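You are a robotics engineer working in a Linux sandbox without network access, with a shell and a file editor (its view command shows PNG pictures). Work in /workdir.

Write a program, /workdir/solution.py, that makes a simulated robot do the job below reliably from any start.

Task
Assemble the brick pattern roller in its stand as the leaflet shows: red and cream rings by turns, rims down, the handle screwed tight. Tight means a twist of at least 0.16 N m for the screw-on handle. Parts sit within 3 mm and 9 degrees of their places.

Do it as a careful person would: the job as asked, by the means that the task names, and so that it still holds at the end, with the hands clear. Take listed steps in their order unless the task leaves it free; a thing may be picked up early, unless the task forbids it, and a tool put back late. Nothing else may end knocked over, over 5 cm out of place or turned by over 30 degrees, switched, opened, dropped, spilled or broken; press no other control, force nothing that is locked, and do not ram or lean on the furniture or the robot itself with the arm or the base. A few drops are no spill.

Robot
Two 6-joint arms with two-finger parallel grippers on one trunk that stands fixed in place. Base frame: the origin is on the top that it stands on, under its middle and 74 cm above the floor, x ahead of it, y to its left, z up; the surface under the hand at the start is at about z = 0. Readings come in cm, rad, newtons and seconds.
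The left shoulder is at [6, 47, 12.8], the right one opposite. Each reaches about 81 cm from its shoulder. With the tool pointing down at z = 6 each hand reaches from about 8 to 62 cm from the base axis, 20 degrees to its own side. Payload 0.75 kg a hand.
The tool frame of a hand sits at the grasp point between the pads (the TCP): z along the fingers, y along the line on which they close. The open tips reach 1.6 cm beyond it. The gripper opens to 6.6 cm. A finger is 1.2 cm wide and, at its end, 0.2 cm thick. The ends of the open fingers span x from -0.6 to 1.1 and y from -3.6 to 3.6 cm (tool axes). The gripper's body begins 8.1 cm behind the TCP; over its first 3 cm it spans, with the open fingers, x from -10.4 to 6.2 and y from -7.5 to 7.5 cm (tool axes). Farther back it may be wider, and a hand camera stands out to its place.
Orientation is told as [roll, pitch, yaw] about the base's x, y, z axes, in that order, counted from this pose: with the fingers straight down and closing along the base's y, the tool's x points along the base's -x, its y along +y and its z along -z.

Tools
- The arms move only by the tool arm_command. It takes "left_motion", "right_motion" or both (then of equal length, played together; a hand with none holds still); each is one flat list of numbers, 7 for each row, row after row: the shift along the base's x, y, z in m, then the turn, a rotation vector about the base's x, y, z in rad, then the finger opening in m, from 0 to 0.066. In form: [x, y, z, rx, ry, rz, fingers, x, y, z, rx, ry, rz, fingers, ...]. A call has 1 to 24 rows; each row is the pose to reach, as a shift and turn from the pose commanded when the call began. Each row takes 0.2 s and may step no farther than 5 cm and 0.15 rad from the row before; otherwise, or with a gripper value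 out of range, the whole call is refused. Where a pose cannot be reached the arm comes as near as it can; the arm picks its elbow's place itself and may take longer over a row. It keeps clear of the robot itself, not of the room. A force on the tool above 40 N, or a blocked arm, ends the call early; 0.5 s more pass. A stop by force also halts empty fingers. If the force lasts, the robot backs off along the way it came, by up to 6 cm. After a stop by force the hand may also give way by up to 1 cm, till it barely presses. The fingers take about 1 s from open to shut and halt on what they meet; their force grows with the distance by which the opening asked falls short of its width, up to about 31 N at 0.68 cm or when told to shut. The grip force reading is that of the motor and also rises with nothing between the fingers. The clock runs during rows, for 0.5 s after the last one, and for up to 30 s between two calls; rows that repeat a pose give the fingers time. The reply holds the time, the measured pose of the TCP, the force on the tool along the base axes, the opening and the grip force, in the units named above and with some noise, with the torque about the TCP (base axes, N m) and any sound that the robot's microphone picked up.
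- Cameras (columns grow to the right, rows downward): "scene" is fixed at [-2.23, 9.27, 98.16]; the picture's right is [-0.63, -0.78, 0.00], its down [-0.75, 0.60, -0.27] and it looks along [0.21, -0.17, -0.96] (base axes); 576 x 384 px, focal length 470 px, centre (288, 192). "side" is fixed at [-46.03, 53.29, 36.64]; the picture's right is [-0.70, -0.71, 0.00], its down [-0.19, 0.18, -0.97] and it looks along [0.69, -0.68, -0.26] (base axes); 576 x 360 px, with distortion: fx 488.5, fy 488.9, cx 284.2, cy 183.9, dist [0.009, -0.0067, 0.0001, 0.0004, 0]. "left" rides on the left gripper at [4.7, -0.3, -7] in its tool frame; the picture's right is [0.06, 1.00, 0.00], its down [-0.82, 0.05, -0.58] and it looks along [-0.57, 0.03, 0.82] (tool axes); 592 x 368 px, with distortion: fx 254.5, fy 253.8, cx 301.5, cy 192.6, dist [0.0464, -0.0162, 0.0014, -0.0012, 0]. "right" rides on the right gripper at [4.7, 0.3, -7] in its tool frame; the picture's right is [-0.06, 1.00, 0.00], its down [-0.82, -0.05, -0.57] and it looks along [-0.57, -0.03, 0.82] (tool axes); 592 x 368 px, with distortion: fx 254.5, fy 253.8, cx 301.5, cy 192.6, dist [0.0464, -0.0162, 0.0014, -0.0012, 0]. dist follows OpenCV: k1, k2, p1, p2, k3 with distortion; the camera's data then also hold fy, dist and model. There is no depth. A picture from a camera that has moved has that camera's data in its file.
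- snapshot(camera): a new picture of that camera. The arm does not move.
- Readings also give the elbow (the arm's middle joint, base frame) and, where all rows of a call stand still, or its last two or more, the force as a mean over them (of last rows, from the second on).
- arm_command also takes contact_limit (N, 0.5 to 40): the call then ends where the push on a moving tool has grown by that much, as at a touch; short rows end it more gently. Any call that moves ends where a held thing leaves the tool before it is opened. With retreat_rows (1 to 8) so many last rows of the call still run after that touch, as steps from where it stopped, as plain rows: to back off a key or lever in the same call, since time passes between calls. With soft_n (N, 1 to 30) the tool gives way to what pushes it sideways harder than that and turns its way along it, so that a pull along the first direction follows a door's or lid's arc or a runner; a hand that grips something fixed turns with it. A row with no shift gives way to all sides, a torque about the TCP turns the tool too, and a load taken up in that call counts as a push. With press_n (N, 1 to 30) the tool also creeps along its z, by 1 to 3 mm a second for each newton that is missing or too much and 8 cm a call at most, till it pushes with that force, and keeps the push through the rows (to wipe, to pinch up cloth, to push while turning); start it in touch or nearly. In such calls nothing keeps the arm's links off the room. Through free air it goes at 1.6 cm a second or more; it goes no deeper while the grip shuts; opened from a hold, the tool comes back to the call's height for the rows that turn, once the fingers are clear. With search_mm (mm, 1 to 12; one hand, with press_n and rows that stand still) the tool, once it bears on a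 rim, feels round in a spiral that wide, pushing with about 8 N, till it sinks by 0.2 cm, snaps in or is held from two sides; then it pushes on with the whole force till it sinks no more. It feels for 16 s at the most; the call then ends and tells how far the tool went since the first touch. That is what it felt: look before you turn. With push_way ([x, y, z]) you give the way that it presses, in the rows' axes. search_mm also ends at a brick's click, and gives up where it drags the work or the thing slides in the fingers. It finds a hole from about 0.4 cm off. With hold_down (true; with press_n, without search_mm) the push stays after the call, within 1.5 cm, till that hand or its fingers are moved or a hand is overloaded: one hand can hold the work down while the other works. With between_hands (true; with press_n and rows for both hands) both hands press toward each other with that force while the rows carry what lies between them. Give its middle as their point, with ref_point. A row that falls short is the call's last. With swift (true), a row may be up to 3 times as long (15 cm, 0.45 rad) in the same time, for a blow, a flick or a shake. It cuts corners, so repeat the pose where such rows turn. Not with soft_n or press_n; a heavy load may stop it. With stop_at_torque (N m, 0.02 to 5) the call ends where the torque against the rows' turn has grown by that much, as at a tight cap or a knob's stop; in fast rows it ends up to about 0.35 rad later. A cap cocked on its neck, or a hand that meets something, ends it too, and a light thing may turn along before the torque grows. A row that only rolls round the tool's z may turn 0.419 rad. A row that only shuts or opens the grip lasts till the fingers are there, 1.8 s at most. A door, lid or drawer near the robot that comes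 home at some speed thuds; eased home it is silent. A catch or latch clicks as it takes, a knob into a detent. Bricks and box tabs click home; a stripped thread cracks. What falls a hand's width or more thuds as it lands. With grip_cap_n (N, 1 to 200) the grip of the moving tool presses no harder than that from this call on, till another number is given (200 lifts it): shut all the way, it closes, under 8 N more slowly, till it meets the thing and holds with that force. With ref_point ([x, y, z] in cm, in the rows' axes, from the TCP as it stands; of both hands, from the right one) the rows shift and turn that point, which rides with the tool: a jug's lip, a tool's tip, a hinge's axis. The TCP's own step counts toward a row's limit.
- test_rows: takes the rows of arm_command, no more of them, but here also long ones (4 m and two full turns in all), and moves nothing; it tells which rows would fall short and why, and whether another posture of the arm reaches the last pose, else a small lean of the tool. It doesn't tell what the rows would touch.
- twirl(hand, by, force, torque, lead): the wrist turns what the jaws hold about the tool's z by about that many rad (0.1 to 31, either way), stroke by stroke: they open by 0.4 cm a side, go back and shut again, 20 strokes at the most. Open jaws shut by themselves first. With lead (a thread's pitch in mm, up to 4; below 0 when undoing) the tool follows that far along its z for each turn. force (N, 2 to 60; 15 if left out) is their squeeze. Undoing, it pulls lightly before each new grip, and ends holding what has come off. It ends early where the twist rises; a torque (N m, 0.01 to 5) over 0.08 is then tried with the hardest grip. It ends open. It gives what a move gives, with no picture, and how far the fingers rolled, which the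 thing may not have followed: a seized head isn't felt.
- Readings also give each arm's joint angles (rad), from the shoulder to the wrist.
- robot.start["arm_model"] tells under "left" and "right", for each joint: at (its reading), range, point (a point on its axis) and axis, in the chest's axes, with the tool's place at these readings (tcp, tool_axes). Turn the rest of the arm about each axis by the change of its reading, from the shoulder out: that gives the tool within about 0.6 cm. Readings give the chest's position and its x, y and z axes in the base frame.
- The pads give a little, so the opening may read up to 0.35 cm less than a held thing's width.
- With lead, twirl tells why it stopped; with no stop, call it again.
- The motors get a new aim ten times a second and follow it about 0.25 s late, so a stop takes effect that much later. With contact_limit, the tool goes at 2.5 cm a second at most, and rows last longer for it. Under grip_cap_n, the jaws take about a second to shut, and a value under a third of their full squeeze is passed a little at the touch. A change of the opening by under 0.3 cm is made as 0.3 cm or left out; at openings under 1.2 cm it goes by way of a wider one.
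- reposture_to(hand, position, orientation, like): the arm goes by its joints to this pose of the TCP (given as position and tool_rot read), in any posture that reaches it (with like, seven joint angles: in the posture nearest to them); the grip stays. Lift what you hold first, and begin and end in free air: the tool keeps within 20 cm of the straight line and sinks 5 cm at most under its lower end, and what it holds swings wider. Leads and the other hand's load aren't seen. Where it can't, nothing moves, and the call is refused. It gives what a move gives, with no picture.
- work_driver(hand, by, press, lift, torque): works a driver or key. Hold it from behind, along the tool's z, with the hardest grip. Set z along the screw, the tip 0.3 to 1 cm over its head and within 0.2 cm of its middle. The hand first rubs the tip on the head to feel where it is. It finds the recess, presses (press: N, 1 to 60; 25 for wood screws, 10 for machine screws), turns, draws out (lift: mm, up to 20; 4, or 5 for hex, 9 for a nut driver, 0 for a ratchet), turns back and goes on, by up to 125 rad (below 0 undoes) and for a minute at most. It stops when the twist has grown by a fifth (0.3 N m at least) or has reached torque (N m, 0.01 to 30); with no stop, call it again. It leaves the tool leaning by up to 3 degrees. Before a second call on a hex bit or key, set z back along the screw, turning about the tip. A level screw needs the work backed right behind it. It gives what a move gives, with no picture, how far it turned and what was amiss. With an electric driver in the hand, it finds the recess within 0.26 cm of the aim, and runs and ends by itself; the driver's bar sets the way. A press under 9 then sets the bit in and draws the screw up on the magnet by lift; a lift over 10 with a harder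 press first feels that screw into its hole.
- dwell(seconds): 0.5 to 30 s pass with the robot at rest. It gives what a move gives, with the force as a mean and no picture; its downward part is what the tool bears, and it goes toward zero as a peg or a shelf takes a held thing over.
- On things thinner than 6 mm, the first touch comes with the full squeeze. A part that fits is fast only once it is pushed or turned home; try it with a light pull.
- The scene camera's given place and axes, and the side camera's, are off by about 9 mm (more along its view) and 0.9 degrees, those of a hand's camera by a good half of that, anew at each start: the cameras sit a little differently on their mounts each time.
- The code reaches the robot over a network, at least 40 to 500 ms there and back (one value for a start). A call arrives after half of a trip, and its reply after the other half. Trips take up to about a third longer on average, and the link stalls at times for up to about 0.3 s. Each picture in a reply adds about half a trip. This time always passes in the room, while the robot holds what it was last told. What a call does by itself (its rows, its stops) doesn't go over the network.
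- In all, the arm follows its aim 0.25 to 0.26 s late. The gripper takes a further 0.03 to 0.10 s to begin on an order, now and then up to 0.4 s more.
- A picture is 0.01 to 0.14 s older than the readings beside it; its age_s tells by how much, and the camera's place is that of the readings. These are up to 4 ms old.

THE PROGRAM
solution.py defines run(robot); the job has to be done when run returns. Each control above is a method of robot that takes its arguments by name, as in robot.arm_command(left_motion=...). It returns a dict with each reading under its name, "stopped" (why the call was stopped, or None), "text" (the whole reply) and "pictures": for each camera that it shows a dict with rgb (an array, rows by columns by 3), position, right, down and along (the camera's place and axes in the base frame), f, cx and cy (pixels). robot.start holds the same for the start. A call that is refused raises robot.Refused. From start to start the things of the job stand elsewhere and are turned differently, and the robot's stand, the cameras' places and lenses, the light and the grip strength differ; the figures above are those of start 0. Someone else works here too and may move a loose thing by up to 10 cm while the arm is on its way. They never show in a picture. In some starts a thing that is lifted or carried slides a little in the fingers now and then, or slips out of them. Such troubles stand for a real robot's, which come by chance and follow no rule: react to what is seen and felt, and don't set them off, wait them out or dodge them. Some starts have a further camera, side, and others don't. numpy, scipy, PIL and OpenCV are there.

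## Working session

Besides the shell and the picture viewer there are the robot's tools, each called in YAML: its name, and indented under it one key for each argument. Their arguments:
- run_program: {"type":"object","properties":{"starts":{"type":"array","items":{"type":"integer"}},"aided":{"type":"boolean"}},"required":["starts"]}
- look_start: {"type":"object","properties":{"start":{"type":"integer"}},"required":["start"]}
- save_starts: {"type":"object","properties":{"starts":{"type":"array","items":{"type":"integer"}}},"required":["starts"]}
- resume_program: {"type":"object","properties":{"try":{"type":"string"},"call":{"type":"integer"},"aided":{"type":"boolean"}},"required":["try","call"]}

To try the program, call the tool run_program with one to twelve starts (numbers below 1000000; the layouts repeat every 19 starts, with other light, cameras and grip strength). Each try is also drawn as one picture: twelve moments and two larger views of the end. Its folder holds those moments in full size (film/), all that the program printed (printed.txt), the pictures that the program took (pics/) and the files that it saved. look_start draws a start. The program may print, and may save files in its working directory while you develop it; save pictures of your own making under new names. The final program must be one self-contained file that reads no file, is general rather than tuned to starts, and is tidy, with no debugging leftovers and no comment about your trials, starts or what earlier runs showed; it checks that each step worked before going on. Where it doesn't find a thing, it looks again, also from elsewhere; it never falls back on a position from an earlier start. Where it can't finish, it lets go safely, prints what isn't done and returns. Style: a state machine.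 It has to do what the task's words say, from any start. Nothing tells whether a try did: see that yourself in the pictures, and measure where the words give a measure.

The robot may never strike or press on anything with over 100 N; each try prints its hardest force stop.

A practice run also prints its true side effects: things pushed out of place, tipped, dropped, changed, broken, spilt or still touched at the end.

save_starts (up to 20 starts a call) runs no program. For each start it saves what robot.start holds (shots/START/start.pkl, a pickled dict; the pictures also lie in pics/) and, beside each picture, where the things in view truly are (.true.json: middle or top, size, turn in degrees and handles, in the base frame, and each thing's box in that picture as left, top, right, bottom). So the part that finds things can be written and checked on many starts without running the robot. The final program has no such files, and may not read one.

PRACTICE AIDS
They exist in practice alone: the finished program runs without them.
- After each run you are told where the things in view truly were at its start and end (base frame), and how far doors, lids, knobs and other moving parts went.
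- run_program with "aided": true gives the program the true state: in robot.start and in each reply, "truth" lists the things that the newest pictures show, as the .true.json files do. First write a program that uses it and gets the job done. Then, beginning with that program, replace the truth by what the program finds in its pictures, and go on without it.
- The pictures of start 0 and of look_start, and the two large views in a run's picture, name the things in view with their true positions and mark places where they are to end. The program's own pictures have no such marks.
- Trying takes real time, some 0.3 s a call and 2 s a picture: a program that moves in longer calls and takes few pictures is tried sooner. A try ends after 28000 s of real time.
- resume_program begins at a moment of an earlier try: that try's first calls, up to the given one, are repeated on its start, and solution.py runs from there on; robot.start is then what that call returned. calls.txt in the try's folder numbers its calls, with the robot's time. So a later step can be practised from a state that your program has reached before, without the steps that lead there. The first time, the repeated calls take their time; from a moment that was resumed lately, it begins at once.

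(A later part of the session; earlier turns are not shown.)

View /workdir/v/m.png

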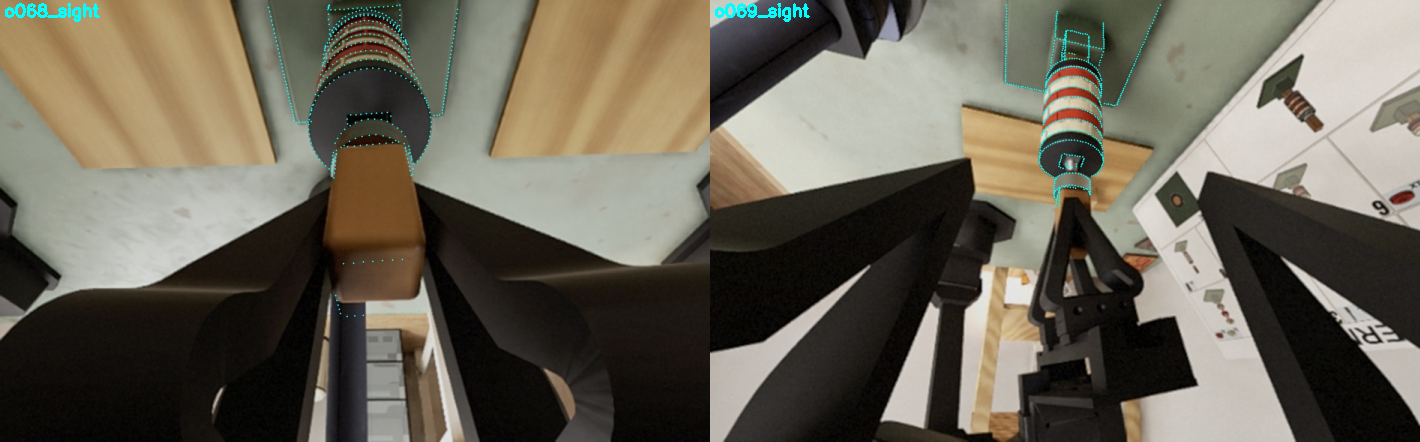

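```bash
cd /workdir; ls; wc -l src/*.py
```

```text
__pycache__
build.py
cal_an.py
cal_an2.py
cal_run.py
calib_dev.py
col.py
dev.py
devtail.py
dims.py
ed.py
fing.py
fing2.py
kin.py
m.py
models_dev.py
mont.py
off.py
ov.py
pics
probe_an.py
probe_an2.py
resume.txt
ringdim.py
runs
shots
solution.py
src
start0
t1.py
t2.py
t3.py
t4.py
t5.py
t6.py
t7.py
t8.py
t_fing.py
t_scene.py
t_scene2.py
v
  194 src/arm.py
  122 src/geom.py
    1 src/head.py
  230 src/job.py
   50 src/kinds.py
   56 src/kinematics.py
   63 src/planner.py
  118 src/shapes.py
  222 src/survey.py
  197 src/vision.py
  143 src/world.py
 1396 total
```

```bash
cd /workdir; cat src/head.py src/geom.py src/shapes.py src/kinds.py
```

```text
"""Assembles the brick pattern roller in its stand."""
import re

import cv2
import numpy as np
from scipy.optimize import least_squares
from scipy.spatial.transform import Rotation

UP = np.array([0.0, 0.0, 1.0])
DOWNWARD = np.diag([-1.0, 1.0, -1.0])
QUARTER = np.pi / 2


def rot(vector):
    """Rotation matrix of a rotation vector (or a stack of them)."""
    return Rotation.from_rotvec(np.array(vector, float)).as_matrix()


def about(axis, angle):
    """Rotation (or a stack of them) about the x, y or z axis, given as 0, 1 or 2."""
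    matrix, i, j = np.tile(np.eye(3), np.shape(angle) + (1, 1)), (axis + 1) % 3, (axis + 2) % 3
    matrix[..., i, i] = matrix[..., j, j] = np.cos(angle)
    matrix[..., j, i], matrix[..., i, j] = np.sin(angle), -np.sin(angle)
    return matrix


def about_y(angle):
    return about(1, angle)


def about_z(angle):
    return about(2, angle)


def combinations(*values):
    """One flat array for each list of values, which together run through all their combinations."""
    return [v.ravel() for v in np.meshgrid(*values, indexing="ij")]


def rotvec(matrix):
    """Rotation vector of a rotation matrix."""
    return Rotation.from_matrix(matrix[..., :3, :3]).as_rotvec()


def log(*a): pass  # DEV


def frame(position=(0, 0, 0), rotation=None):
    """A 4 x 4 pose (or a stack of them) from a position (cm) and a rotation matrix."""
    pose = np.tile(np.eye(4), np.shape(position)[:-1] + (1, 1))
    pose[..., :3, 3] = position
    if rotation is not None:
        pose[..., :3, :3] = rotation[..., :3, :3]
    return pose


def upright(x, y, z, yaw):
    return frame(np.stack(np.broadcast_arrays(x, y, z, yaw)[:3], -1), about_z(yaw))


def raised(pose, height):
    return frame((0, 0, height)) @ pose


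def inv(pose):
    return np.linalg.inv(pose)


def carry(pose, points):
    return np.asarray(points, float) @ np.swapaxes(pose[..., :3, :3], -1, -2) + pose[..., None, :3, 3]


def nudge(pose, step):
    """The pose, shifted by step[:3] and turned by step[3:] in its own axes."""
    return pose @ frame(step[..., :3], rot(step[..., 3:]))


def step_between(a, b):
    """The step that nudges pose a into pose b."""
    d = inv(a) @ b
    return np.concatenate([d[..., :3, 3], rotvec(d)], -1)


def unit(vector):
    return np.asarray(vector, float) / (np.linalg.norm(vector) + 1e-12)


def skew(v):
    return np.array([[0, -v[2], v[1]], [v[2], 0, -v[0]], [-v[1], v[0], 0]])


def adjoint(pose):
    """Maps a step of a frame, placed at pose in a parent, to the same motion as a step of the parent."""
    r = pose[:3, :3]
    return np.block([[r, skew(pose[:3, 3]) @ r], [np.zeros((3, 3)), r]])


def norm(vectors):
    return np.linalg.norm(vectors, axis=-1)


def apart(a, b):
    """Distance between the origins of two poses."""
    return norm(a[..., :3, 3] - b[..., :3, 3])


def wrap(angle, period=2 * np.pi):
    return (angle + period / 2) % period - period / 2


def yaw_of(pose):
    return np.arctan2(pose[1, 0] - pose[0, 1], pose[0, 0] + pose[1, 1])


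def tilt_of(pose):
    return np.arccos(np.clip(pose[2, 2], -1, 1))


def axes_from(z, x):
    """Rotation with the given z axis and an x axis as near to x as can be."""
    z = unit(z)
    y = unit(np.cross(z, x))
    return np.column_stack([np.cross(y, z), y, z])
from geom import *

SQUARE, ROUND = "square", "round"


class Shape:
    """The edges of a part that is built of square and round pieces along its z axis.

    A piece is (kind, profile); a profile runs through (half width, z) points with the material on its
    left: outward along the bottom, up the side, inward along the top and down into a hole. A third
    number gives the weight of the edge at that point. bore is the half width of a square hole to look into.
    """

    def __init__(self, pieces, spacing=0.2, aspect=1.0, bore=0.0):
        self.pieces, self.spacing, self.rows, self.cylinders, self.solids = pieces, spacing, [], [], []
        self.stretch, self.bore = np.array([aspect, 1.0, 1.0]), bore
        for kind, profile in pieces:
            self._add_piece(kind, [(p + (1.0,))[:3] for p in profile])
        rows = np.vstack(self.rows)
        self.points, self.tangents = rows[:, :3] * self.stretch, rows[:, 3:6]
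        self.normals, self.weights = (rows[:, 6:9], rows[:, 9:12]), rows[:, 12]
        self.low, self.high = self.points.min(0), self.points.max(0)

    def joined(self, other, height):
        """This shape together with another that sits at a height on the same axis."""
        return Shape(self.pieces + [(kind, [(p[0], p[1] + height) + p[2:] for p in profile]) for kind, profile in other.pieces])

    def _add_piece(self, kind, profile):
        normals = [unit((b[1] - a[1], a[0] - b[0])) for a, b in zip(profile, profile[1:])]
        for (half, z, weight), before, after in zip(profile[1:], normals, normals[1:] + normals[-1:]):
            if half > 0 and weight > 0:
                self._add_rim(kind, half, z, before, after, weight)
        for a, b, normal in zip(profile, profile[1:], normals):
            if b[1] <= a[1]:
                continue
            self.solids.append((kind, min(a[0], b[0]) - 0.03, a[1] + 0.02, b[1] - 0.02))
            if kind == ROUND:
                self.cylinders.append((a[0], b[0], a[1], b[1]))
                continue
            for turn in (rot((0, 0, k * np.pi / 2)) for k in range(4)):
                ends = [turn @ (p[0], p[0], p[1]) for p in (a, b)]
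                self._add_line(*ends, turn @ (normal[0], 0, normal[1]), turn @ (0, normal[0], normal[1]), 1.0)

    def _add_rim(self, kind, half, z, before, after, weight):
        if kind == SQUARE:
            for turn in (rot((0, 0, k * np.pi / 2)) for k in range(4)):
                self._add_line(turn @ (half, -half, z), turn @ (half, half, z),
                               turn @ (before[0], 0, before[1]), turn @ (after[0], 0, after[1]), weight)
            return
        angles = np.linspace(0, 2 * np.pi, max(12, int(2 * np.pi * half / self.spacing)), endpoint=False)
        c, s, one = np.cos(angles), np.sin(angles), np.ones_like(angles)
        self.rows.append(np.column_stack([
            half * c, half * s, z * one, -s, c, 0 * one, before[0] * c, before[0] * s, before[1] * one,
            after[0] * c, after[0] * s, after[1] * one, weight * one]))

    def _add_line(self, a, b, first, second, weight):
        count = int(np.linalg.norm(b - a) / self.spacing)
        if count:
            share = ((np.arange(count) + 0.75) / (count + 0.5))[:, None]
            rest = np.tile(np.r_[unit(b - a), first, second, weight], (count, 1))
            self.rows.append(np.hstack([a + share * (b - a), rest]))

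    def hides(self, points, eye, margin=0.0):
        """Which of the points (in the shape's frame) the shape covers, seen from eye."""
        points = points / self.stretch
        rays = eye / self.stretch - points
        rays[np.abs(rays) < 1e-9] = 1e-9
        hidden = np.zeros(len(points), bool)
        in_bore = (np.abs(points[:, :2]).max(1) < self.bore) * ((np.sign(rays) * self.bore - points) / rays)[:, :2].min(1)
        for kind, half, z0, z1 in self.solids:
            half += margin
            cuts = (np.array([[z0 - margin], [z1 + margin]]) - points[:, 2]) / rays[:, 2]
            near, far = np.maximum(cuts.min(0), in_bore), np.minimum(cuts.max(0), 1)
            if kind == SQUARE:
                for k in (0, 1):
                    cuts = (np.array([[-half], [half]]) - points[:, k]) / rays[:, k]
                    near, far = np.maximum(near, cuts.min(0)), np.minimum(far, cuts.max(0))
            else:
                a = (rays[:, :2] ** 2).sum(1)
                middle = -(rays[:, :2] * points[:, :2]).sum(1) / a
                room = middle ** 2 - ((points[:, :2] ** 2).sum(1) - half ** 2) / a
                reach = np.sqrt(np.maximum(room, 0))
                near, far = np.maximum(near, middle - reach), np.minimum(far, middle + reach)
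            hidden |= far > near + 1e-6
        return hidden

    def distance(self, points):
        """How far each point (in the shape's frame) lies outside the shape."""
        result = np.full(points.shape[:-1], np.inf)
        x, y, z = np.abs(points[..., 0]), np.abs(points[..., 1]), points[..., 2]
        for kind, half, z0, z1 in self.solids:
            gaps = [x - half * self.stretch[0], y - half] if kind == SQUARE else [np.hypot(x, y) - half]
            gaps = np.array(gaps + [np.maximum(z0 - z, z - z1)])
            result = np.minimum(result, np.linalg.norm(np.maximum(gaps, 0), axis=0) + np.minimum(gaps.max(0), 0))
        return result

    def outline(self, eye):
        """Points, tangents and weights of the edges that show from eye (in the shape's frame)."""
        rays = eye - self.points
        rays /= np.linalg.norm(rays, axis=1)[:, None]
        facing = np.maximum(*((rays * n).sum(1) for n in self.normals)) > 0.05
        points, tangents, weights = [self.points[facing]], [self.tangents[facing]], [self.weights[facing]]
        distance, bearing = np.hypot(eye[0], eye[1]), np.arctan2(eye[1], eye[0])
        for r0, r1, z0, z1 in self.cylinders:
            count = int((z1 - z0) / self.spacing)
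            if not count or distance < 1.3 * max(r0, r1):
                continue
            share = (np.arange(count) + 0.5) / count
            radius = r0 + share * (r1 - r0)
            for side in (-1, 1):
                angle = bearing + side * np.arccos(r0 / distance)
                points.append(np.column_stack([radius * np.cos(angle), radius * np.sin(angle),
                                               z0 + share * (z1 - z0)]))
                tangents.append(np.tile(UP, (count, 1)))
                weights.append(np.ones(count))
        points, tangents, weights = np.vstack(points), np.vstack(tangents), np.concatenate(weights)
        seen = ~self.hides(points, eye)
        return points[seen], tangents[seen], weights[seen]
from vision import *


class Kind:
    """What a sort of thing looks like. Its frame has z along its axis, from its foot; sizes are in cm."""

    def __init__(self, name, height, radius, shape, *pattern):
        self.name, self.height, self.radius, self.shape, self.pattern = name, height, radius, shape, Pattern(*pattern)


def washer(name, colour, height, radius, rim):
    side = [(0, 0), (rim, 0), (rim, 0.12, 0), (radius, 0.12, 0)] if rim > radius else [(0, 0), (radius, 0)]
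    shape = Shape([(ROUND, side + [(radius, height), (0, height)]),
                   (SQUARE, [(1.2, height), (0.835, height, 0.7), (0.73, height - 0.13, 0.7), (0.73, 0.14), (0.835, 0, 0)])],
                  bore=0.8)
    return Kind(name, height, rim, shape, loop_rows(radius - height / 2, height / 2, 0.57 * height, 0.6, colour, 12),
                loop_rows(0.9, height, 0, 0.5, colour, 4, -1))


RED_RING = washer("red ring", RED, 1.1, 2.25, 2.37)
CREAM_RING = washer("cream ring", CREAM, 1.1, 2.25, 2.37)
DISC = washer("end disc", BLACK, 0.9, 2.41, 2.41)
WASHERS = (RED_RING, CREAM_RING, DISC)

SOCKET_FLOOR, SOCKET_TOP, HOLDER_FLOOR, BOARD_TOP = 1.8, 5.0, 1.0, 0.8
COLLAR_TOP, SHAFT_TOP, STUD_FOOT = 5.5, 13.5, 13.75

STAND = Kind("stand", SOCKET_TOP, 9.2, Shape([(SQUARE, [
    (0, 0), (6.44, 0, 0), (6.44, 1.2), (2.11, 1.2, 0), (2.11, SOCKET_TOP), (1.14, SOCKET_TOP),
    (1.1, SOCKET_TOP - 0.015, 0)])], 0.25),
    plate_rows(5.95, 5.95, 0.55, 0.6, 2.0, GREEN, 6))
AXLE = Kind("axle", 14.6, 1.5, Shape([
    (SQUARE, [(0, 0), (1.05, 0), (1.05, 5.0, 0)]),
    (ROUND, [(0, 5.0), (1.5, 5.0), (1.5, COLLAR_TOP), (0, COLLAR_TOP)]),
    (SQUARE, [(0, COLLAR_TOP), (0.7, COLLAR_TOP, 0), (0.7, SHAFT_TOP), (0.48, STUD_FOOT), (0, STUD_FOOT)]),
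    (ROUND, [(0, STUD_FOOT), (0.38, STUD_FOOT, 0), (0.38, 14.6), (0, 14.6)])]),
    rod_rows(0.0, 5.0, 1.15, WOOD, 5), loop_rows(0.4, 0.6, 0.8, 0.8, WOOD, 4), rod_rows(5.5, 13.6, 0.8, STEEL, 4))
HANDLE = Kind("handle", 5.5, 1.42, Shape([
    (ROUND, [(0, 0), (1.3, 0), (1.3, 1.02), (0, 1.02)]),
    (SQUARE, [(0, 1.02), (1.0, 1.02), (1.0, 5.5), (0, 5.5)])]),
    rod_rows(1.2, 5.5, 1.15, WOOD, 3), rod_rows(0.0, 1.0, 1.3, STEEL, 1), loop_rows(0.4, 5.0, 0.8, 0.8, WOOD, 4))
BOARD = Kind("board", BOARD_TOP, 16.1, Shape([(SQUARE, [(0, 0), (9.5, 0, 0.3), (9.5, BOARD_TOP), (0, BOARD_TOP)])],
                                             0.4, 26 / 19),
             plate_rows(12.6, 9.1, 0.4, 0.45, 2.5, WOOD, 8))
HOLDER = Kind("holder", 3.8, 3.3, Shape([(SQUARE, [(0, BOARD_TOP), (2.29, BOARD_TOP), (2.29, 3.8), (0, 3.8)])], 0.3),
              rod_rows(BOARD_TOP, 3.8, 2.5, WOOD, 2))
HOLDER_ON_BOARD = frame((6, -4, 0))
LEAFLET = Kind("leaflet", 0.0, 26.0, Shape([(SQUARE, [(0, -0.6), (15.2, -0.6, 0), (15.2, 0), (0, 0)])], 0.5, 21 / 15.2),
               plate_rows(21, 15.2, 0, 0, 0.7, WHITE, 10))
LEAFLET_ON_TABLE = frame((7.6, 0, 13.3), axes_from((-0.866, 0, 0.5), (0, -1, 0)))
```

```bash
cd /workdir; cat src/vision.py src/kinematics.py src/arm.py
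```

```text
from shapes import *

WOOD, RED, CREAM, GREEN, BLACK, STEEL, WHITE = range(7)
CHANCE = np.random.default_rng(0)


def ramp(value, low, high):
    return np.clip((value - low) / (high - low), 0, 1)


class Picture:
    """A camera picture with its pose in the base frame and a map of how well each pixel suits each colour.

    In a search, things count in full up to near cm from the camera, and less beyond.
    """

    def __init__(self, data, near=28.0):
        self.data, self.near, rgb = data, near, data["rgb"].astype(np.float32)
        self.rgb = data["rgb"]  # DEV
        self.size = np.array(rgb.shape[1::-1])
        self.focal, self.centre = np.array([data["f"], data.get("fy", data["f"])]), np.array([data["cx"], data["cy"]])
        self.distortion = data.get("dist", np.zeros(5))
        self.pose = frame(data["position"], axes_from(data["along"], data["right"]))
        self.tone = cv2.GaussianBlur((rgb / 255) ** 0.7, (0, 0), 0.7)
        self.grain = max(0.003, np.median(np.linalg.norm(self.tone[:, 2:] - self.tone[:, :-2], axis=2)) * 0.6)
        self.free = np.pad(np.ones(np.array(rgb.shape[:2]) - 8, np.uint8), 4)
        red, green, blue = np.moveaxis(np.log(cv2.GaussianBlur(rgb, (0, 0), 0.9) + 6), 2, 0)
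        redness, warmth = red - green, red - blue
        self.redness = redness
        light = np.maximum(red, green) - np.percentile(green, 85)
        self.colours = np.stack([
            ramp(warmth, 0.4, 0.55) * ramp(redness, 0.9, 0.7) * ramp(redness, 0.0, 0.1),
            ramp(redness, 0.6, 0.9),
            ramp(light, -0.8, -0.4) * ramp(warmth, 0.65, 0.5) * ramp(warmth, 0.0, 0.1),
            ramp(green - blue, 0.08, 0.17) * ramp(redness, 0.12, 0.03) * ramp(light, -0.25, -0.55),
            ramp(light, -0.7, -1.1) * ramp(np.abs(warmth), 0.55, 0.35) * ramp(2 * green - red - blue, 0.4, 0.25),
            ramp(np.abs(warmth), 1.0, 0.4) * ramp(light, -2.0, -1.6),
            ramp(light, -0.8, -0.4) * ramp(np.abs(warmth), 0.4, 0.25) * ramp(redness, -0.1, -0.03)], -1)

    def project(self, points):
        """Pixels of points given in the camera's frame."""
        depth = np.maximum(points[..., 2], 1e-3)
        x, y = np.clip(points[..., 0] / depth, -1.7, 1.7), np.clip(points[..., 1] / depth, -1.7, 1.7)
        k1, k2, p1, p2, k3 = self.distortion
        r = x * x + y * y
        gain = 1 + r * (k1 + r * (k2 + r * k3)) + 2 * (p1 * y + p2 * x)
        return np.stack([x * gain + p2 * r, y * gain + p1 * r], -1) * self.focal + self.centre

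    def index(self, pixels):
        column, row = np.moveaxis(np.clip(pixels + 0.5, 0, self.size - 1).astype(int), -1, 0)
        return row, column

    def block(self, points, margin):
        """Leave out the pixels behind the hull of some points of the base frame."""
        hull = cv2.convexHull(self.project(carry(inv(self.pose), points)).round().astype(np.int32))
        cv2.fillConvexPoly(self.free, hull, 0)
        cv2.polylines(self.free, [hull], True, 0, 2 * margin + 1)

    def nearest_edges(self, pixels, normals, reach):
        """How far along each normal the likeliest edge lies (px), and how clear it is (0 to 1)."""
        offsets = np.arange(-reach - 1, reach + 1.01, 0.5)
        line = pixels[:, None] + offsets[None, :, None] * normals[:, None]
        beside = (normals[:, ::-1] * (-1, 1))[:, None]
        profile = sum(cv2.remap(self.tone, (line + k * beside).astype(np.float32), None, cv2.INTER_LINEAR,
                                borderMode=cv2.BORDER_REPLICATE) for k in (-1, 0, 1)) / 3
        slope = np.linalg.norm(profile[:, 2:] - profile[:, :-2], axis=2)
        inner, offsets = slope[:, 1:-1], offsets[2:-2]
        peaks = (inner >= slope[:, :-2]) & (inner > slope[:, 2:])
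        merit = peaks * inner / (inner + 4 * self.grain) * np.exp(-0.5 * (offsets / (0.6 * reach)) ** 2)
        best, rows = merit.argmax(1), np.arange(len(pixels))
        before, top, after = (slope[rows, best + k] for k in range(3))
        shift = 0.25 * (before - after) / np.minimum(before - 2 * top + after, -1e-9)
        clear = (merit[rows, best] > 0) * top ** 2 / (top ** 2 + (3 * self.grain) ** 2)
        return offsets[best] + np.clip(shift, -0.25, 0.25), clear


class Pattern:
    """A rough outline for searching: spots where a colour on the inside meets something else on the outside.

    A row holds a point, the outline's direction there, how far the outline bulges out from the point, how
    deep the colour goes in, and the colour.
    """

    def __init__(self, *rows):
        self.rows = np.vstack(rows)

    def placed(self, pose):
        return np.hstack([carry(pose, self.rows[:, :3]), self.rows[:, 3:6] @ pose[:3, :3].T, self.rows[:, 6:]])

    def score(self, pictures, poses, gap, others=()):
        """How well (0 to 1) the pictures show the pattern at each pose, sampled gap cm to both sides of it."""
        bulge, depth, colour = self.rows[:, 6:7], self.rows[:, 7:8], self.rows[:, 8].astype(int)
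        total, count = np.full(len(poses), 0.05), np.full(len(poses), 0.2)
        for picture in pictures:
            for start in range(0, len(poses), 2000):
                part = slice(start, start + 2000)
                local = inv(picture.pose) @ poses[part]
                turn = np.swapaxes(local[:, :3, :3], 1, 2)
                points = self.rows[:, :3] @ turn + local[:, None, :3, 3]
                outward = np.cross(points, self.rows[:, 3:6] @ turn)
                outward /= np.linalg.norm(outward, axis=2, keepdims=True)
                inside = picture.index(picture.project(points + outward * (bulge - np.minimum(gap, depth))))
                outside = picture.index(picture.project(points + outward * (bulge + gap)))
                seen = picture.free[inside] & picture.free[outside]
                for other, place in others:
                    to_other = inv(place) @ picture.pose
                    seen &= ~other.hides(carry(to_other, points.reshape(-1, 3)), to_other[:3, 3]).reshape(seen.shape)
                contrast = np.where(colour == WOOD, np.maximum(picture.redness[inside] - picture.redness[outside], 0) ** 2,
                                    ((picture.tone[inside] - picture.tone[outside]) ** 2).sum(2))
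                weight = (picture.near / np.maximum(picture.near, norm(local[:, :3, 3]))) ** 2
                total[part] += weight * (seen * np.sqrt(picture.colours[inside + (colour,)] * contrast / (contrast + 0.012))).mean(1)
                count[part] += weight * seen.mean(1)
        return (total / count) ** 2

    def polish(self, pictures, pose, spread, gaps, tries=300):
        """The best pose near a guess, by drawing ever closer round the best of many tries; with its score."""
        middle, scatter = np.zeros(6), np.diag(np.square(spread))
        for gap in gaps:
            steps = CHANCE.multivariate_normal(middle, scatter, tries)
            scores = self.score(pictures, nudge(pose, steps), gap)
            best = steps[np.argsort(-scores)[:max(12, tries // 25)]]
            middle, scatter = best.mean(0), np.cov(best.T) + 0.1 * scatter
        pose = nudge(pose, middle)
        return pose, self.score(pictures, pose[None], gaps[-1])[0]


def loop_rows(radius, z, bulge, depth, colour, count, way=1):
    angle = np.linspace(0, 2 * np.pi, count, endpoint=False)
    return [(radius * c, radius * s, z, -way * s, way * c, 0, bulge, depth, colour)
            for c, s in zip(np.cos(angle), np.sin(angle))]


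def line_rows(a, b, bulge, depth, colour, count):
    a, b = np.array(a, float), np.array(b, float)
    return [(*(a + (b - a) * (k + 0.5) / count), *unit(b - a), bulge, depth, colour) for k in range(count)]


def rod_rows(z0, z1, half, colour, count):
    return sum((line_rows((0, 0, a), (0, 0, b), half, 0.8 * half, colour, count) for a, b in ((z0, z1), (z1, z0))), [])


def plate_rows(half_x, half_y, z, bulge, depth, colour, count):
    corners = [(half_x, -half_y, z), (half_x, half_y, z), (-half_x, half_y, z), (-half_x, -half_y, z)]
    return sum((line_rows(corners[k - 1], corners[k], bulge, depth, colour, count) for k in range(4)), [])


def edge_terms(picture, shape, pose, reach, others):
    """For a shape's visible edges: how a step of its pose moves them (px), how far off they are, how clear
    they are and how much they count."""
    local = inv(picture.pose) @ pose
    points, tangents, weights = shape.outline(inv(local)[:3, 3])
    near = carry(local, points)
    pixels = picture.project(near)
    seen = (picture.free[picture.index(pixels)] > 0) & (near[:, 2] > 2)
    for other, place in others:
        seen &= ~other.hides(carry(inv(place) @ pose, points), (inv(place) @ picture.pose)[:3, 3], 0.08)
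    if not seen.any():
        return np.zeros((0, 9))
    points, tangents, weights, near, pixels = (a[seen] for a in (points, tangents, weights, near, pixels))
    slopes = np.stack([picture.project(near + 1e-3 * axis) - pixels for axis in local[:3, :3].T], -1) / 1e-3
    along = (slopes @ tangents[..., None])[..., 0]
    length = np.linalg.norm(along, axis=1) + 1e-9
    normals = along[:, ::-1] * (1, -1) / length[:, None]
    offsets, clear = picture.nearest_edges(pixels, normals, reach)
    pull = (normals[:, None] @ slopes)[:, 0]
    picture.drawn = pixels  # DEV
    return np.column_stack([pull, np.cross(points, pull), offsets, clear,
                            weights * np.minimum(1, length * shape.spacing / 3)])


def fit(pictures, shape, guess, spread, others=(), reaches=(6, 4, 3, 2, 2), start=None):
    """Pull a shape's edges onto those in the pictures, from a guess that is good to about spread (cm, rad).

    Gives the pose, the share of its edges that the pictures bear out, and its information matrix.
    """
    pose, prior = guess if start is None else start, np.diag(1 / np.square(spread))
    for reach in reaches:
        terms = np.vstack([edge_terms(picture, shape, pose, reach, others) for picture in pictures])
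        pull, offsets, clear, weights = terms[:, :6], terms[:, 6], terms[:, 7], terms[:, 8]
        step, back = np.zeros(6), step_between(pose, guess)
        for _ in range(4):
            trust = weights * clear / (1 + (3 * (offsets - pull @ step) / reach) ** 2)
            information = pull.T @ (pull * trust[:, None]) + prior
            step = np.linalg.solve(information, pull.T @ (trust * offsets) + prior @ back)
        pose = nudge(pose, step)
    borne = weights * clear * np.exp(-0.5 * ((offsets - pull @ step) / 0.8) ** 2)
    return pose, borne.sum() / (weights.sum() + 3), information


def best_fit(pictures, shape, guess, spread, others=(), tries=16):
    """Like fit, but from many starts round the guess and then round the best pose so far."""
    best = fit(pictures, shape, guess, spread, others)
    for k in range(tries):
        start = nudge(guess if k < tries / 2 else best[0], CHANCE.normal(size=6) * spread * (1 if k < tries / 2 else 0.5))
        found = fit(pictures, shape, guess, spread, others, (8, 5, 3, 2), start)
        best = max(best, found, key=lambda item: item[1] - 0.004 * np.sum((step_between(guess, item[0]) / spread) ** 2))
    return fit(pictures, shape, guess, spread, others, (3, 2, 2), best[0])
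from geom import *

JOINTS = [0, 1, 3, 4, 5, 6]


class Chain:
    """An arm's waist, shoulder, elbow and three wrist joints. Works on one posture or on many at once."""

    def __init__(self, model, chest):
        points, tcp = np.array(model["point"])[JOINTS], np.array(model["tcp"])
        axes, at = np.array(model["axis"])[JOINTS], np.array(model["at"])[JOINTS]
        self.limits = np.array(model["range"])[JOINTS] + (0.08, -0.08)
        self.sense = np.sign(axes[0, 2])
        self.shoulder = points[1] + chest
        self.upper = (points[2] - points[1]) @ about_z(self.sense * at[0]) @ about_y(at[1])
        self.fore, self.hand = np.linalg.norm(points[4] - points[2]), np.linalg.norm(tcp - points[4])

    def links(self, q):
        """The elbow, the wrist and the tool's pose."""
        waist = about_z(self.sense * q[..., 0])
        elbow = self.shoulder + waist @ about_y(q[..., 1]) @ self.upper
        fore = waist @ about_y(q[..., 1] + q[..., 2])
        wrist = elbow + self.fore * fore[..., 2]
        axes = fore @ about_z(self.sense * q[..., 3]) @ about_y(q[..., 4]) @ about_z(self.sense * q[..., 5])
        return elbow, wrist, frame(wrist + self.hand * axes[..., 2], axes)

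    def tool(self, q):
        return self.links(q)[2]

    def solve(self, pose):
        """The two postures (wrist bent either way) that reach a pose, and the room left in the arm's reach."""
        to_wrist = pose[..., :3, 3] - self.hand * pose[..., :3, 2] - self.shoulder
        heading = np.arctan2(to_wrist[..., 1], to_wrist[..., 0])
        distance, upper = np.linalg.norm(to_wrist, axis=-1), np.linalg.norm(self.upper)
        bend = np.arccos(np.clip((distance ** 2 - upper ** 2 - self.fore ** 2) / (2 * upper * self.fore), -1, 1))
        lean = np.arccos(to_wrist[..., 2] / distance) - np.arctan2(self.fore * np.sin(bend),
                                                                    upper + self.fore * np.cos(bend))
        crank = np.arctan2(self.upper[0], self.upper[2])
        rest = np.swapaxes(about_z(heading) @ about_y(lean + bend), -1, -2) @ pose[..., :3, :3]
        postures = []
        for way in (1, -1):
            first = np.arctan2(way * rest[..., 1, 2], way * rest[..., 0, 2])
            last = np.arctan2(way * rest[..., 2, 1], -way * rest[..., 2, 0])
            pitch = way * np.arccos(np.clip(rest[..., 2, 2], -1, 1))
            postures.append(np.stack([self.sense * heading, lean - crank, bend + crank,
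                                      self.sense * first, pitch, self.sense * last], -1))
        return np.array(postures), upper + self.fore - distance

    def posture(self, pose, like):
        """The posture for one pose that is nearest to another."""
        postures = like + wrap(self.solve(pose)[0] - like)
        return postures[np.abs(postures - like).sum(1).argmin()]

    def slack(self, q):
        """How far (rad) the posture is from the nearest end of a joint's usable range."""
        return np.minimum(q - self.limits[:, 0], self.limits[:, 1] - q).min(-1)
from kinds import *
from kinematics import *

OPEN = 6.6
TIP = np.array([0.5, 0.0, 1.6])                              # middle of the fingertips in the tool's frame
JOINT_SAG = np.array([0.0, 10.0, 7.0, 0.0, 0.0, 0.0]) * 1e-3  # how far its weight takes each joint past its aim (rad)
JOINT_LAG = np.array([1.5, 9.5, 8.5, 2.0, 3.0, 2.0]) * 1e-3  # how far each joint trails its aim (rad)
LEADS = np.outer(JOINT_LAG, (-1, 1)) - JOINT_SAG[:, None]


class Link:
    """The robot and its newest readings."""

    def __init__(self, robot):
        self.robot, self.readings = robot, robot.start

    def call(self, control, **arguments):
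        self.readings = getattr(self.robot, control)(**arguments)
        return self.readings["stopped"] is None and "out of reach" not in self.readings["text"]

    def picture(self, camera):
        data = self.robot.snapshot(camera=camera)
        self.shot = data  # DEV
        return Picture(data["pictures"][camera], 120.0 if camera == "scene" else 28.0)


class Fingers:
    """The two fingers at one opening, in the tool's frame."""

    spacing = 0.2
    EDGES = [((1.125, 1.526, -3.1), (0.486, 0.22, 0), 16), ((0.486, 0, 0), (-0.486, 0, 0), 8),
             ((-0.486, 0, 0), (-2.136, 0.457, -4.6), 16)]
    BULK = [(0.49, 0, 0), (0.49, 0.22, 0), (-0.49, 0, 0), (-0.49, 0.22, 0), (1.13, 1.55, -3.1), (-2.14, 0.46, -4.6),
            (1.4, 3.2, -5.2), (1.4, 2.3, -5.2), (-3.0, 0.7, -7.0), (-0.7, 4.0, -7.0)]

    def __init__(self, opening):
        self.sides = [lambda p, s=s: (np.array(p) + (0, opening / 2, 0)) * (1, s, 1) + TIP for s in (1, -1)]
        self.pattern = Pattern(*[line_rows(*[side(p) for p in (a, b)[::way]], 0, 0.15, BLACK, count)
                                 for side, way in zip(self.sides, (1, -1)) for a, b, count in self.EDGES])

    def outline(self, eye):
        rows = self.pattern.rows
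        return rows[:, :3], rows[:, 3:6], np.ones(len(rows))

    def hulls(self):
        return [side(self.BULK) for side in self.sides]


def hand_spheres(opening):
    """Spheres (x, y, z, radius) round the gripper and its camera, in the tool's frame."""
    half = opening / 2
    finger = [(0.2, half + 0.12, 1.25, 0.2), (0.8, half + 0.12, 1.25, 0.2), (0.4, half + 0.3, 0.4, 0.8),
              (0.2, half + 0.7, -1.3, 1.5), (0.0, half + 1.2, -3.8, 2.3), (0.0, half + 1.4, -6.5, 2.5)]
    body = [(0, y, -10, 3.0) for y in (-5.3, -2, 2, 5.3)] + [(4.6, 0, -9.2, 3.3), (-5, 0, -11, 3.2), (-8.2, 0, -11, 3.5),
                                                           (0, 0, -14.5, 4.2), (0, 0, -20, 4.2)]
    return np.array(finger + [(x, -y, z, r) for x, y, z, r in finger] + body)


class Arm:
    """One arm with its camera. Postures and poses are true ones: the readings plus the calibrated offsets."""

    def __init__(self, link, side):
        self.link, self.side, start = link, side, link.readings
        self.chain = Chain(start["arm_model"][side], np.array(start["chest position"]))
        read = frame(start[side + "_position"], Rotation.from_euler("xyz", start[side + "_tool_rot"]).as_matrix() @ DOWNWARD)
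        self.mount = inv(read) @ Picture(start["pictures"][side]).pose
        self.offsets, self.opening, self.load, self.hold = np.zeros(6), OPEN, None, None
        self.aim, self.leads, self.ways = self.reading, LEADS.copy(), np.zeros(6, int)

    @property
    def reading(self):
        return np.array(self.link.readings[self.side + "_joint angles"])[JOINTS]

    @property
    def posture(self):
        return self.reading + self.offsets

    @property
    def tool(self):
        return self.chain.tool(self.posture)

    @property
    def width(self):
        return self.link.readings[self.side + "_gripper_width"]

    @property
    def twist(self):
        """The torque on the tool about its own axis (N m)."""
        return float(self.chain.tool(self.reading)[:3, 2] @ self.link.readings[self.side + "_moment"])

    def spheres(self, postures, opening):
        """Middles and radii of spheres round the hand and the forearm, in the base frame."""
        elbow, wrist, tool = self.chain.links(postures)
        hand = hand_spheres(opening)
        forearm = [(wrist + share * (elbow - wrist))[..., None, :] for share in (0.2, 0.4, 0.7)]
        return np.concatenate([carry(tool, hand[:, :3])] + forearm, -2), np.r_[hand[:, 3], 4.0, 4.0, 4.0]

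    def picture(self, hide_fingers=True):
        picture = self.link.picture(self.side)
        picture.pose = self.tool @ self.mount
        for hull in Fingers(self.width).hulls() if hide_fingers else ():
            picture.block(carry(self.tool, hull), 3)
        return picture

    def follow(self, postures, stride=3.0, free=True, **options):
        """Go through the postures, at most stride cm a row, leading each joint by its lag. False if stopped.

        After a free move, what is left of the error goes into the bias for the next moves.
        """
        aims, here = [], self.posture
        for goal in postures:
            change = goal - here
            self.ways = np.where(np.abs(change) > 0.002, change > 0, self.ways)
            line = self.chain.tool(here + np.linspace(0, 1, 9)[:, None] * change)
            steps = step_between(line[:-1], line[1:])
            count = int(8 * max(norm(steps[:, :3]).max(), 30 * norm(steps[:, 3:]).max()) / stride) + 1
            aims += [here + change * (k + 1) / count - self.offsets + self.leads[range(6), self.ways] for k in range(count)]
            here = goal
        lead = step_between(self.chain.tool(self.aim), self.chain.tool(aims[0]))
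        aims[:1] = np.linspace(self.aim, aims[0], int(max(norm(lead[:3]) / 4, norm(lead[3:]) / 0.12)) + 2)[1:]
        for first in range(0, len(aims), 24):
            if not self.send(aims[first:first + 24], **options):
                return False
        log('    miss', self.side, np.round(1000 * (self.posture - here)), 'lead', np.round(1000 * self.leads[range(6), self.ways]))  # DEV
        if free:
            self.leads[range(6), self.ways] += 0.7 * (here - self.posture)
            self.leads = np.clip(self.leads, LEADS - 0.018, LEADS + 0.018)
        return True

    def rows(self, aims):
        origin, poses = self.chain.tool(self.aim), self.chain.tool(np.array(aims))
        rows = np.column_stack([(poses[:, :3, 3] - origin[:3, 3]) / 100, rotvec(poses[:, :3, :3] @ origin[:3, :3].T),
                                np.full(len(poses), self.opening / 100)])
        return {self.side + "_motion": rows.ravel().tolist()}

    def send(self, aims, **options):
        done = self.link.call("arm_command", **self.rows(aims), **options)
        self.aim = aims[-1] if done else self.reading - JOINT_SAG
        return done

    def find_waist_limit(self):
        """Ask how far the waist may turn toward the trunk before the robot counts it as meeting itself."""
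        turns = np.linspace(1.15, 1.61, 24)
        text = self.link.robot.test_rows(**self.rows([np.r_[turn, self.aim[1:]] for turn in turns]))["text"]
        short = re.search(r"fall short: row (\d+)", text)
        self.chain.limits[0, 1] = (turns[max(0, int(short.group(1)) - 2)] if short else turns[-1]) - 0.02
        log('waist limit', self.chain.limits[0, 1], text[:200])  # DEV

    def swing(self, posture):
        """Go by the joints, for paths on which the wrist passes through straight."""
        aim = posture - self.offsets
        pose = self.chain.tool(aim)
        done = self.link.call("reposture_to", hand=self.side, position=pose[:3, 3].tolist(), like=np.insert(aim, 2, 0).tolist(),
                              orientation=Rotation.from_matrix(pose[:3, :3] @ DOWNWARD).as_euler("xyz").tolist())
        self.aim = aim if done else self.reading - JOINT_SAG
        return done

    def line(self, goal, start=None):
        """Postures along the straight line to a pose of the tool."""
        postures = [self.posture if start is None else start]
        pose = self.chain.tool(postures[0])
        step = step_between(pose, goal)
        count = int(max(norm(step[:3]) / 1.5, norm(step[3:]) / 0.1)) + 1
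        for k in range(count):
            postures.append(self.chain.posture(nudge(pose, step * (k + 1) / count), postures[-1]))
        return postures[1:]

    def slide(self, goal, **options):
        return self.follow(self.line(goal), **options)

    def settle(self, goal, tolerance=0.12, tries=3):
        """Bring the tool to a pose in free air. Each correction takes a run-up from above in all joints, so that
        none sticks."""
        done = self.slide(goal)
        posture = self.chain.posture(goal, self.posture)
        run_up = self.chain.posture(raised(goal, 1.0), posture) - posture
        run_up = posture + np.copysign(np.maximum(np.abs(run_up), 0.012), run_up)
        for _ in range(tries):
            miss = step_between(goal, self.tool)
            log('  settle', _, miss)  # DEV
            if not done or (norm(miss[:3]) < tolerance and norm(miss[3:]) < 0.012):
                break
            done = self.follow([run_up, run_up, posture, posture])
        else: log('  settle end', step_between(goal, self.tool))  # DEV
        return done

    def grip(self, opening):
        """Open or shut the fingers and wait until they are at rest."""
        self.opening = opening
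        for _ in range(4):
            before = self.width
            self.send([self.aim])
            if abs(self.width - opening) < 0.1 or (_ and abs(self.width - before) < 0.04):
                break
```

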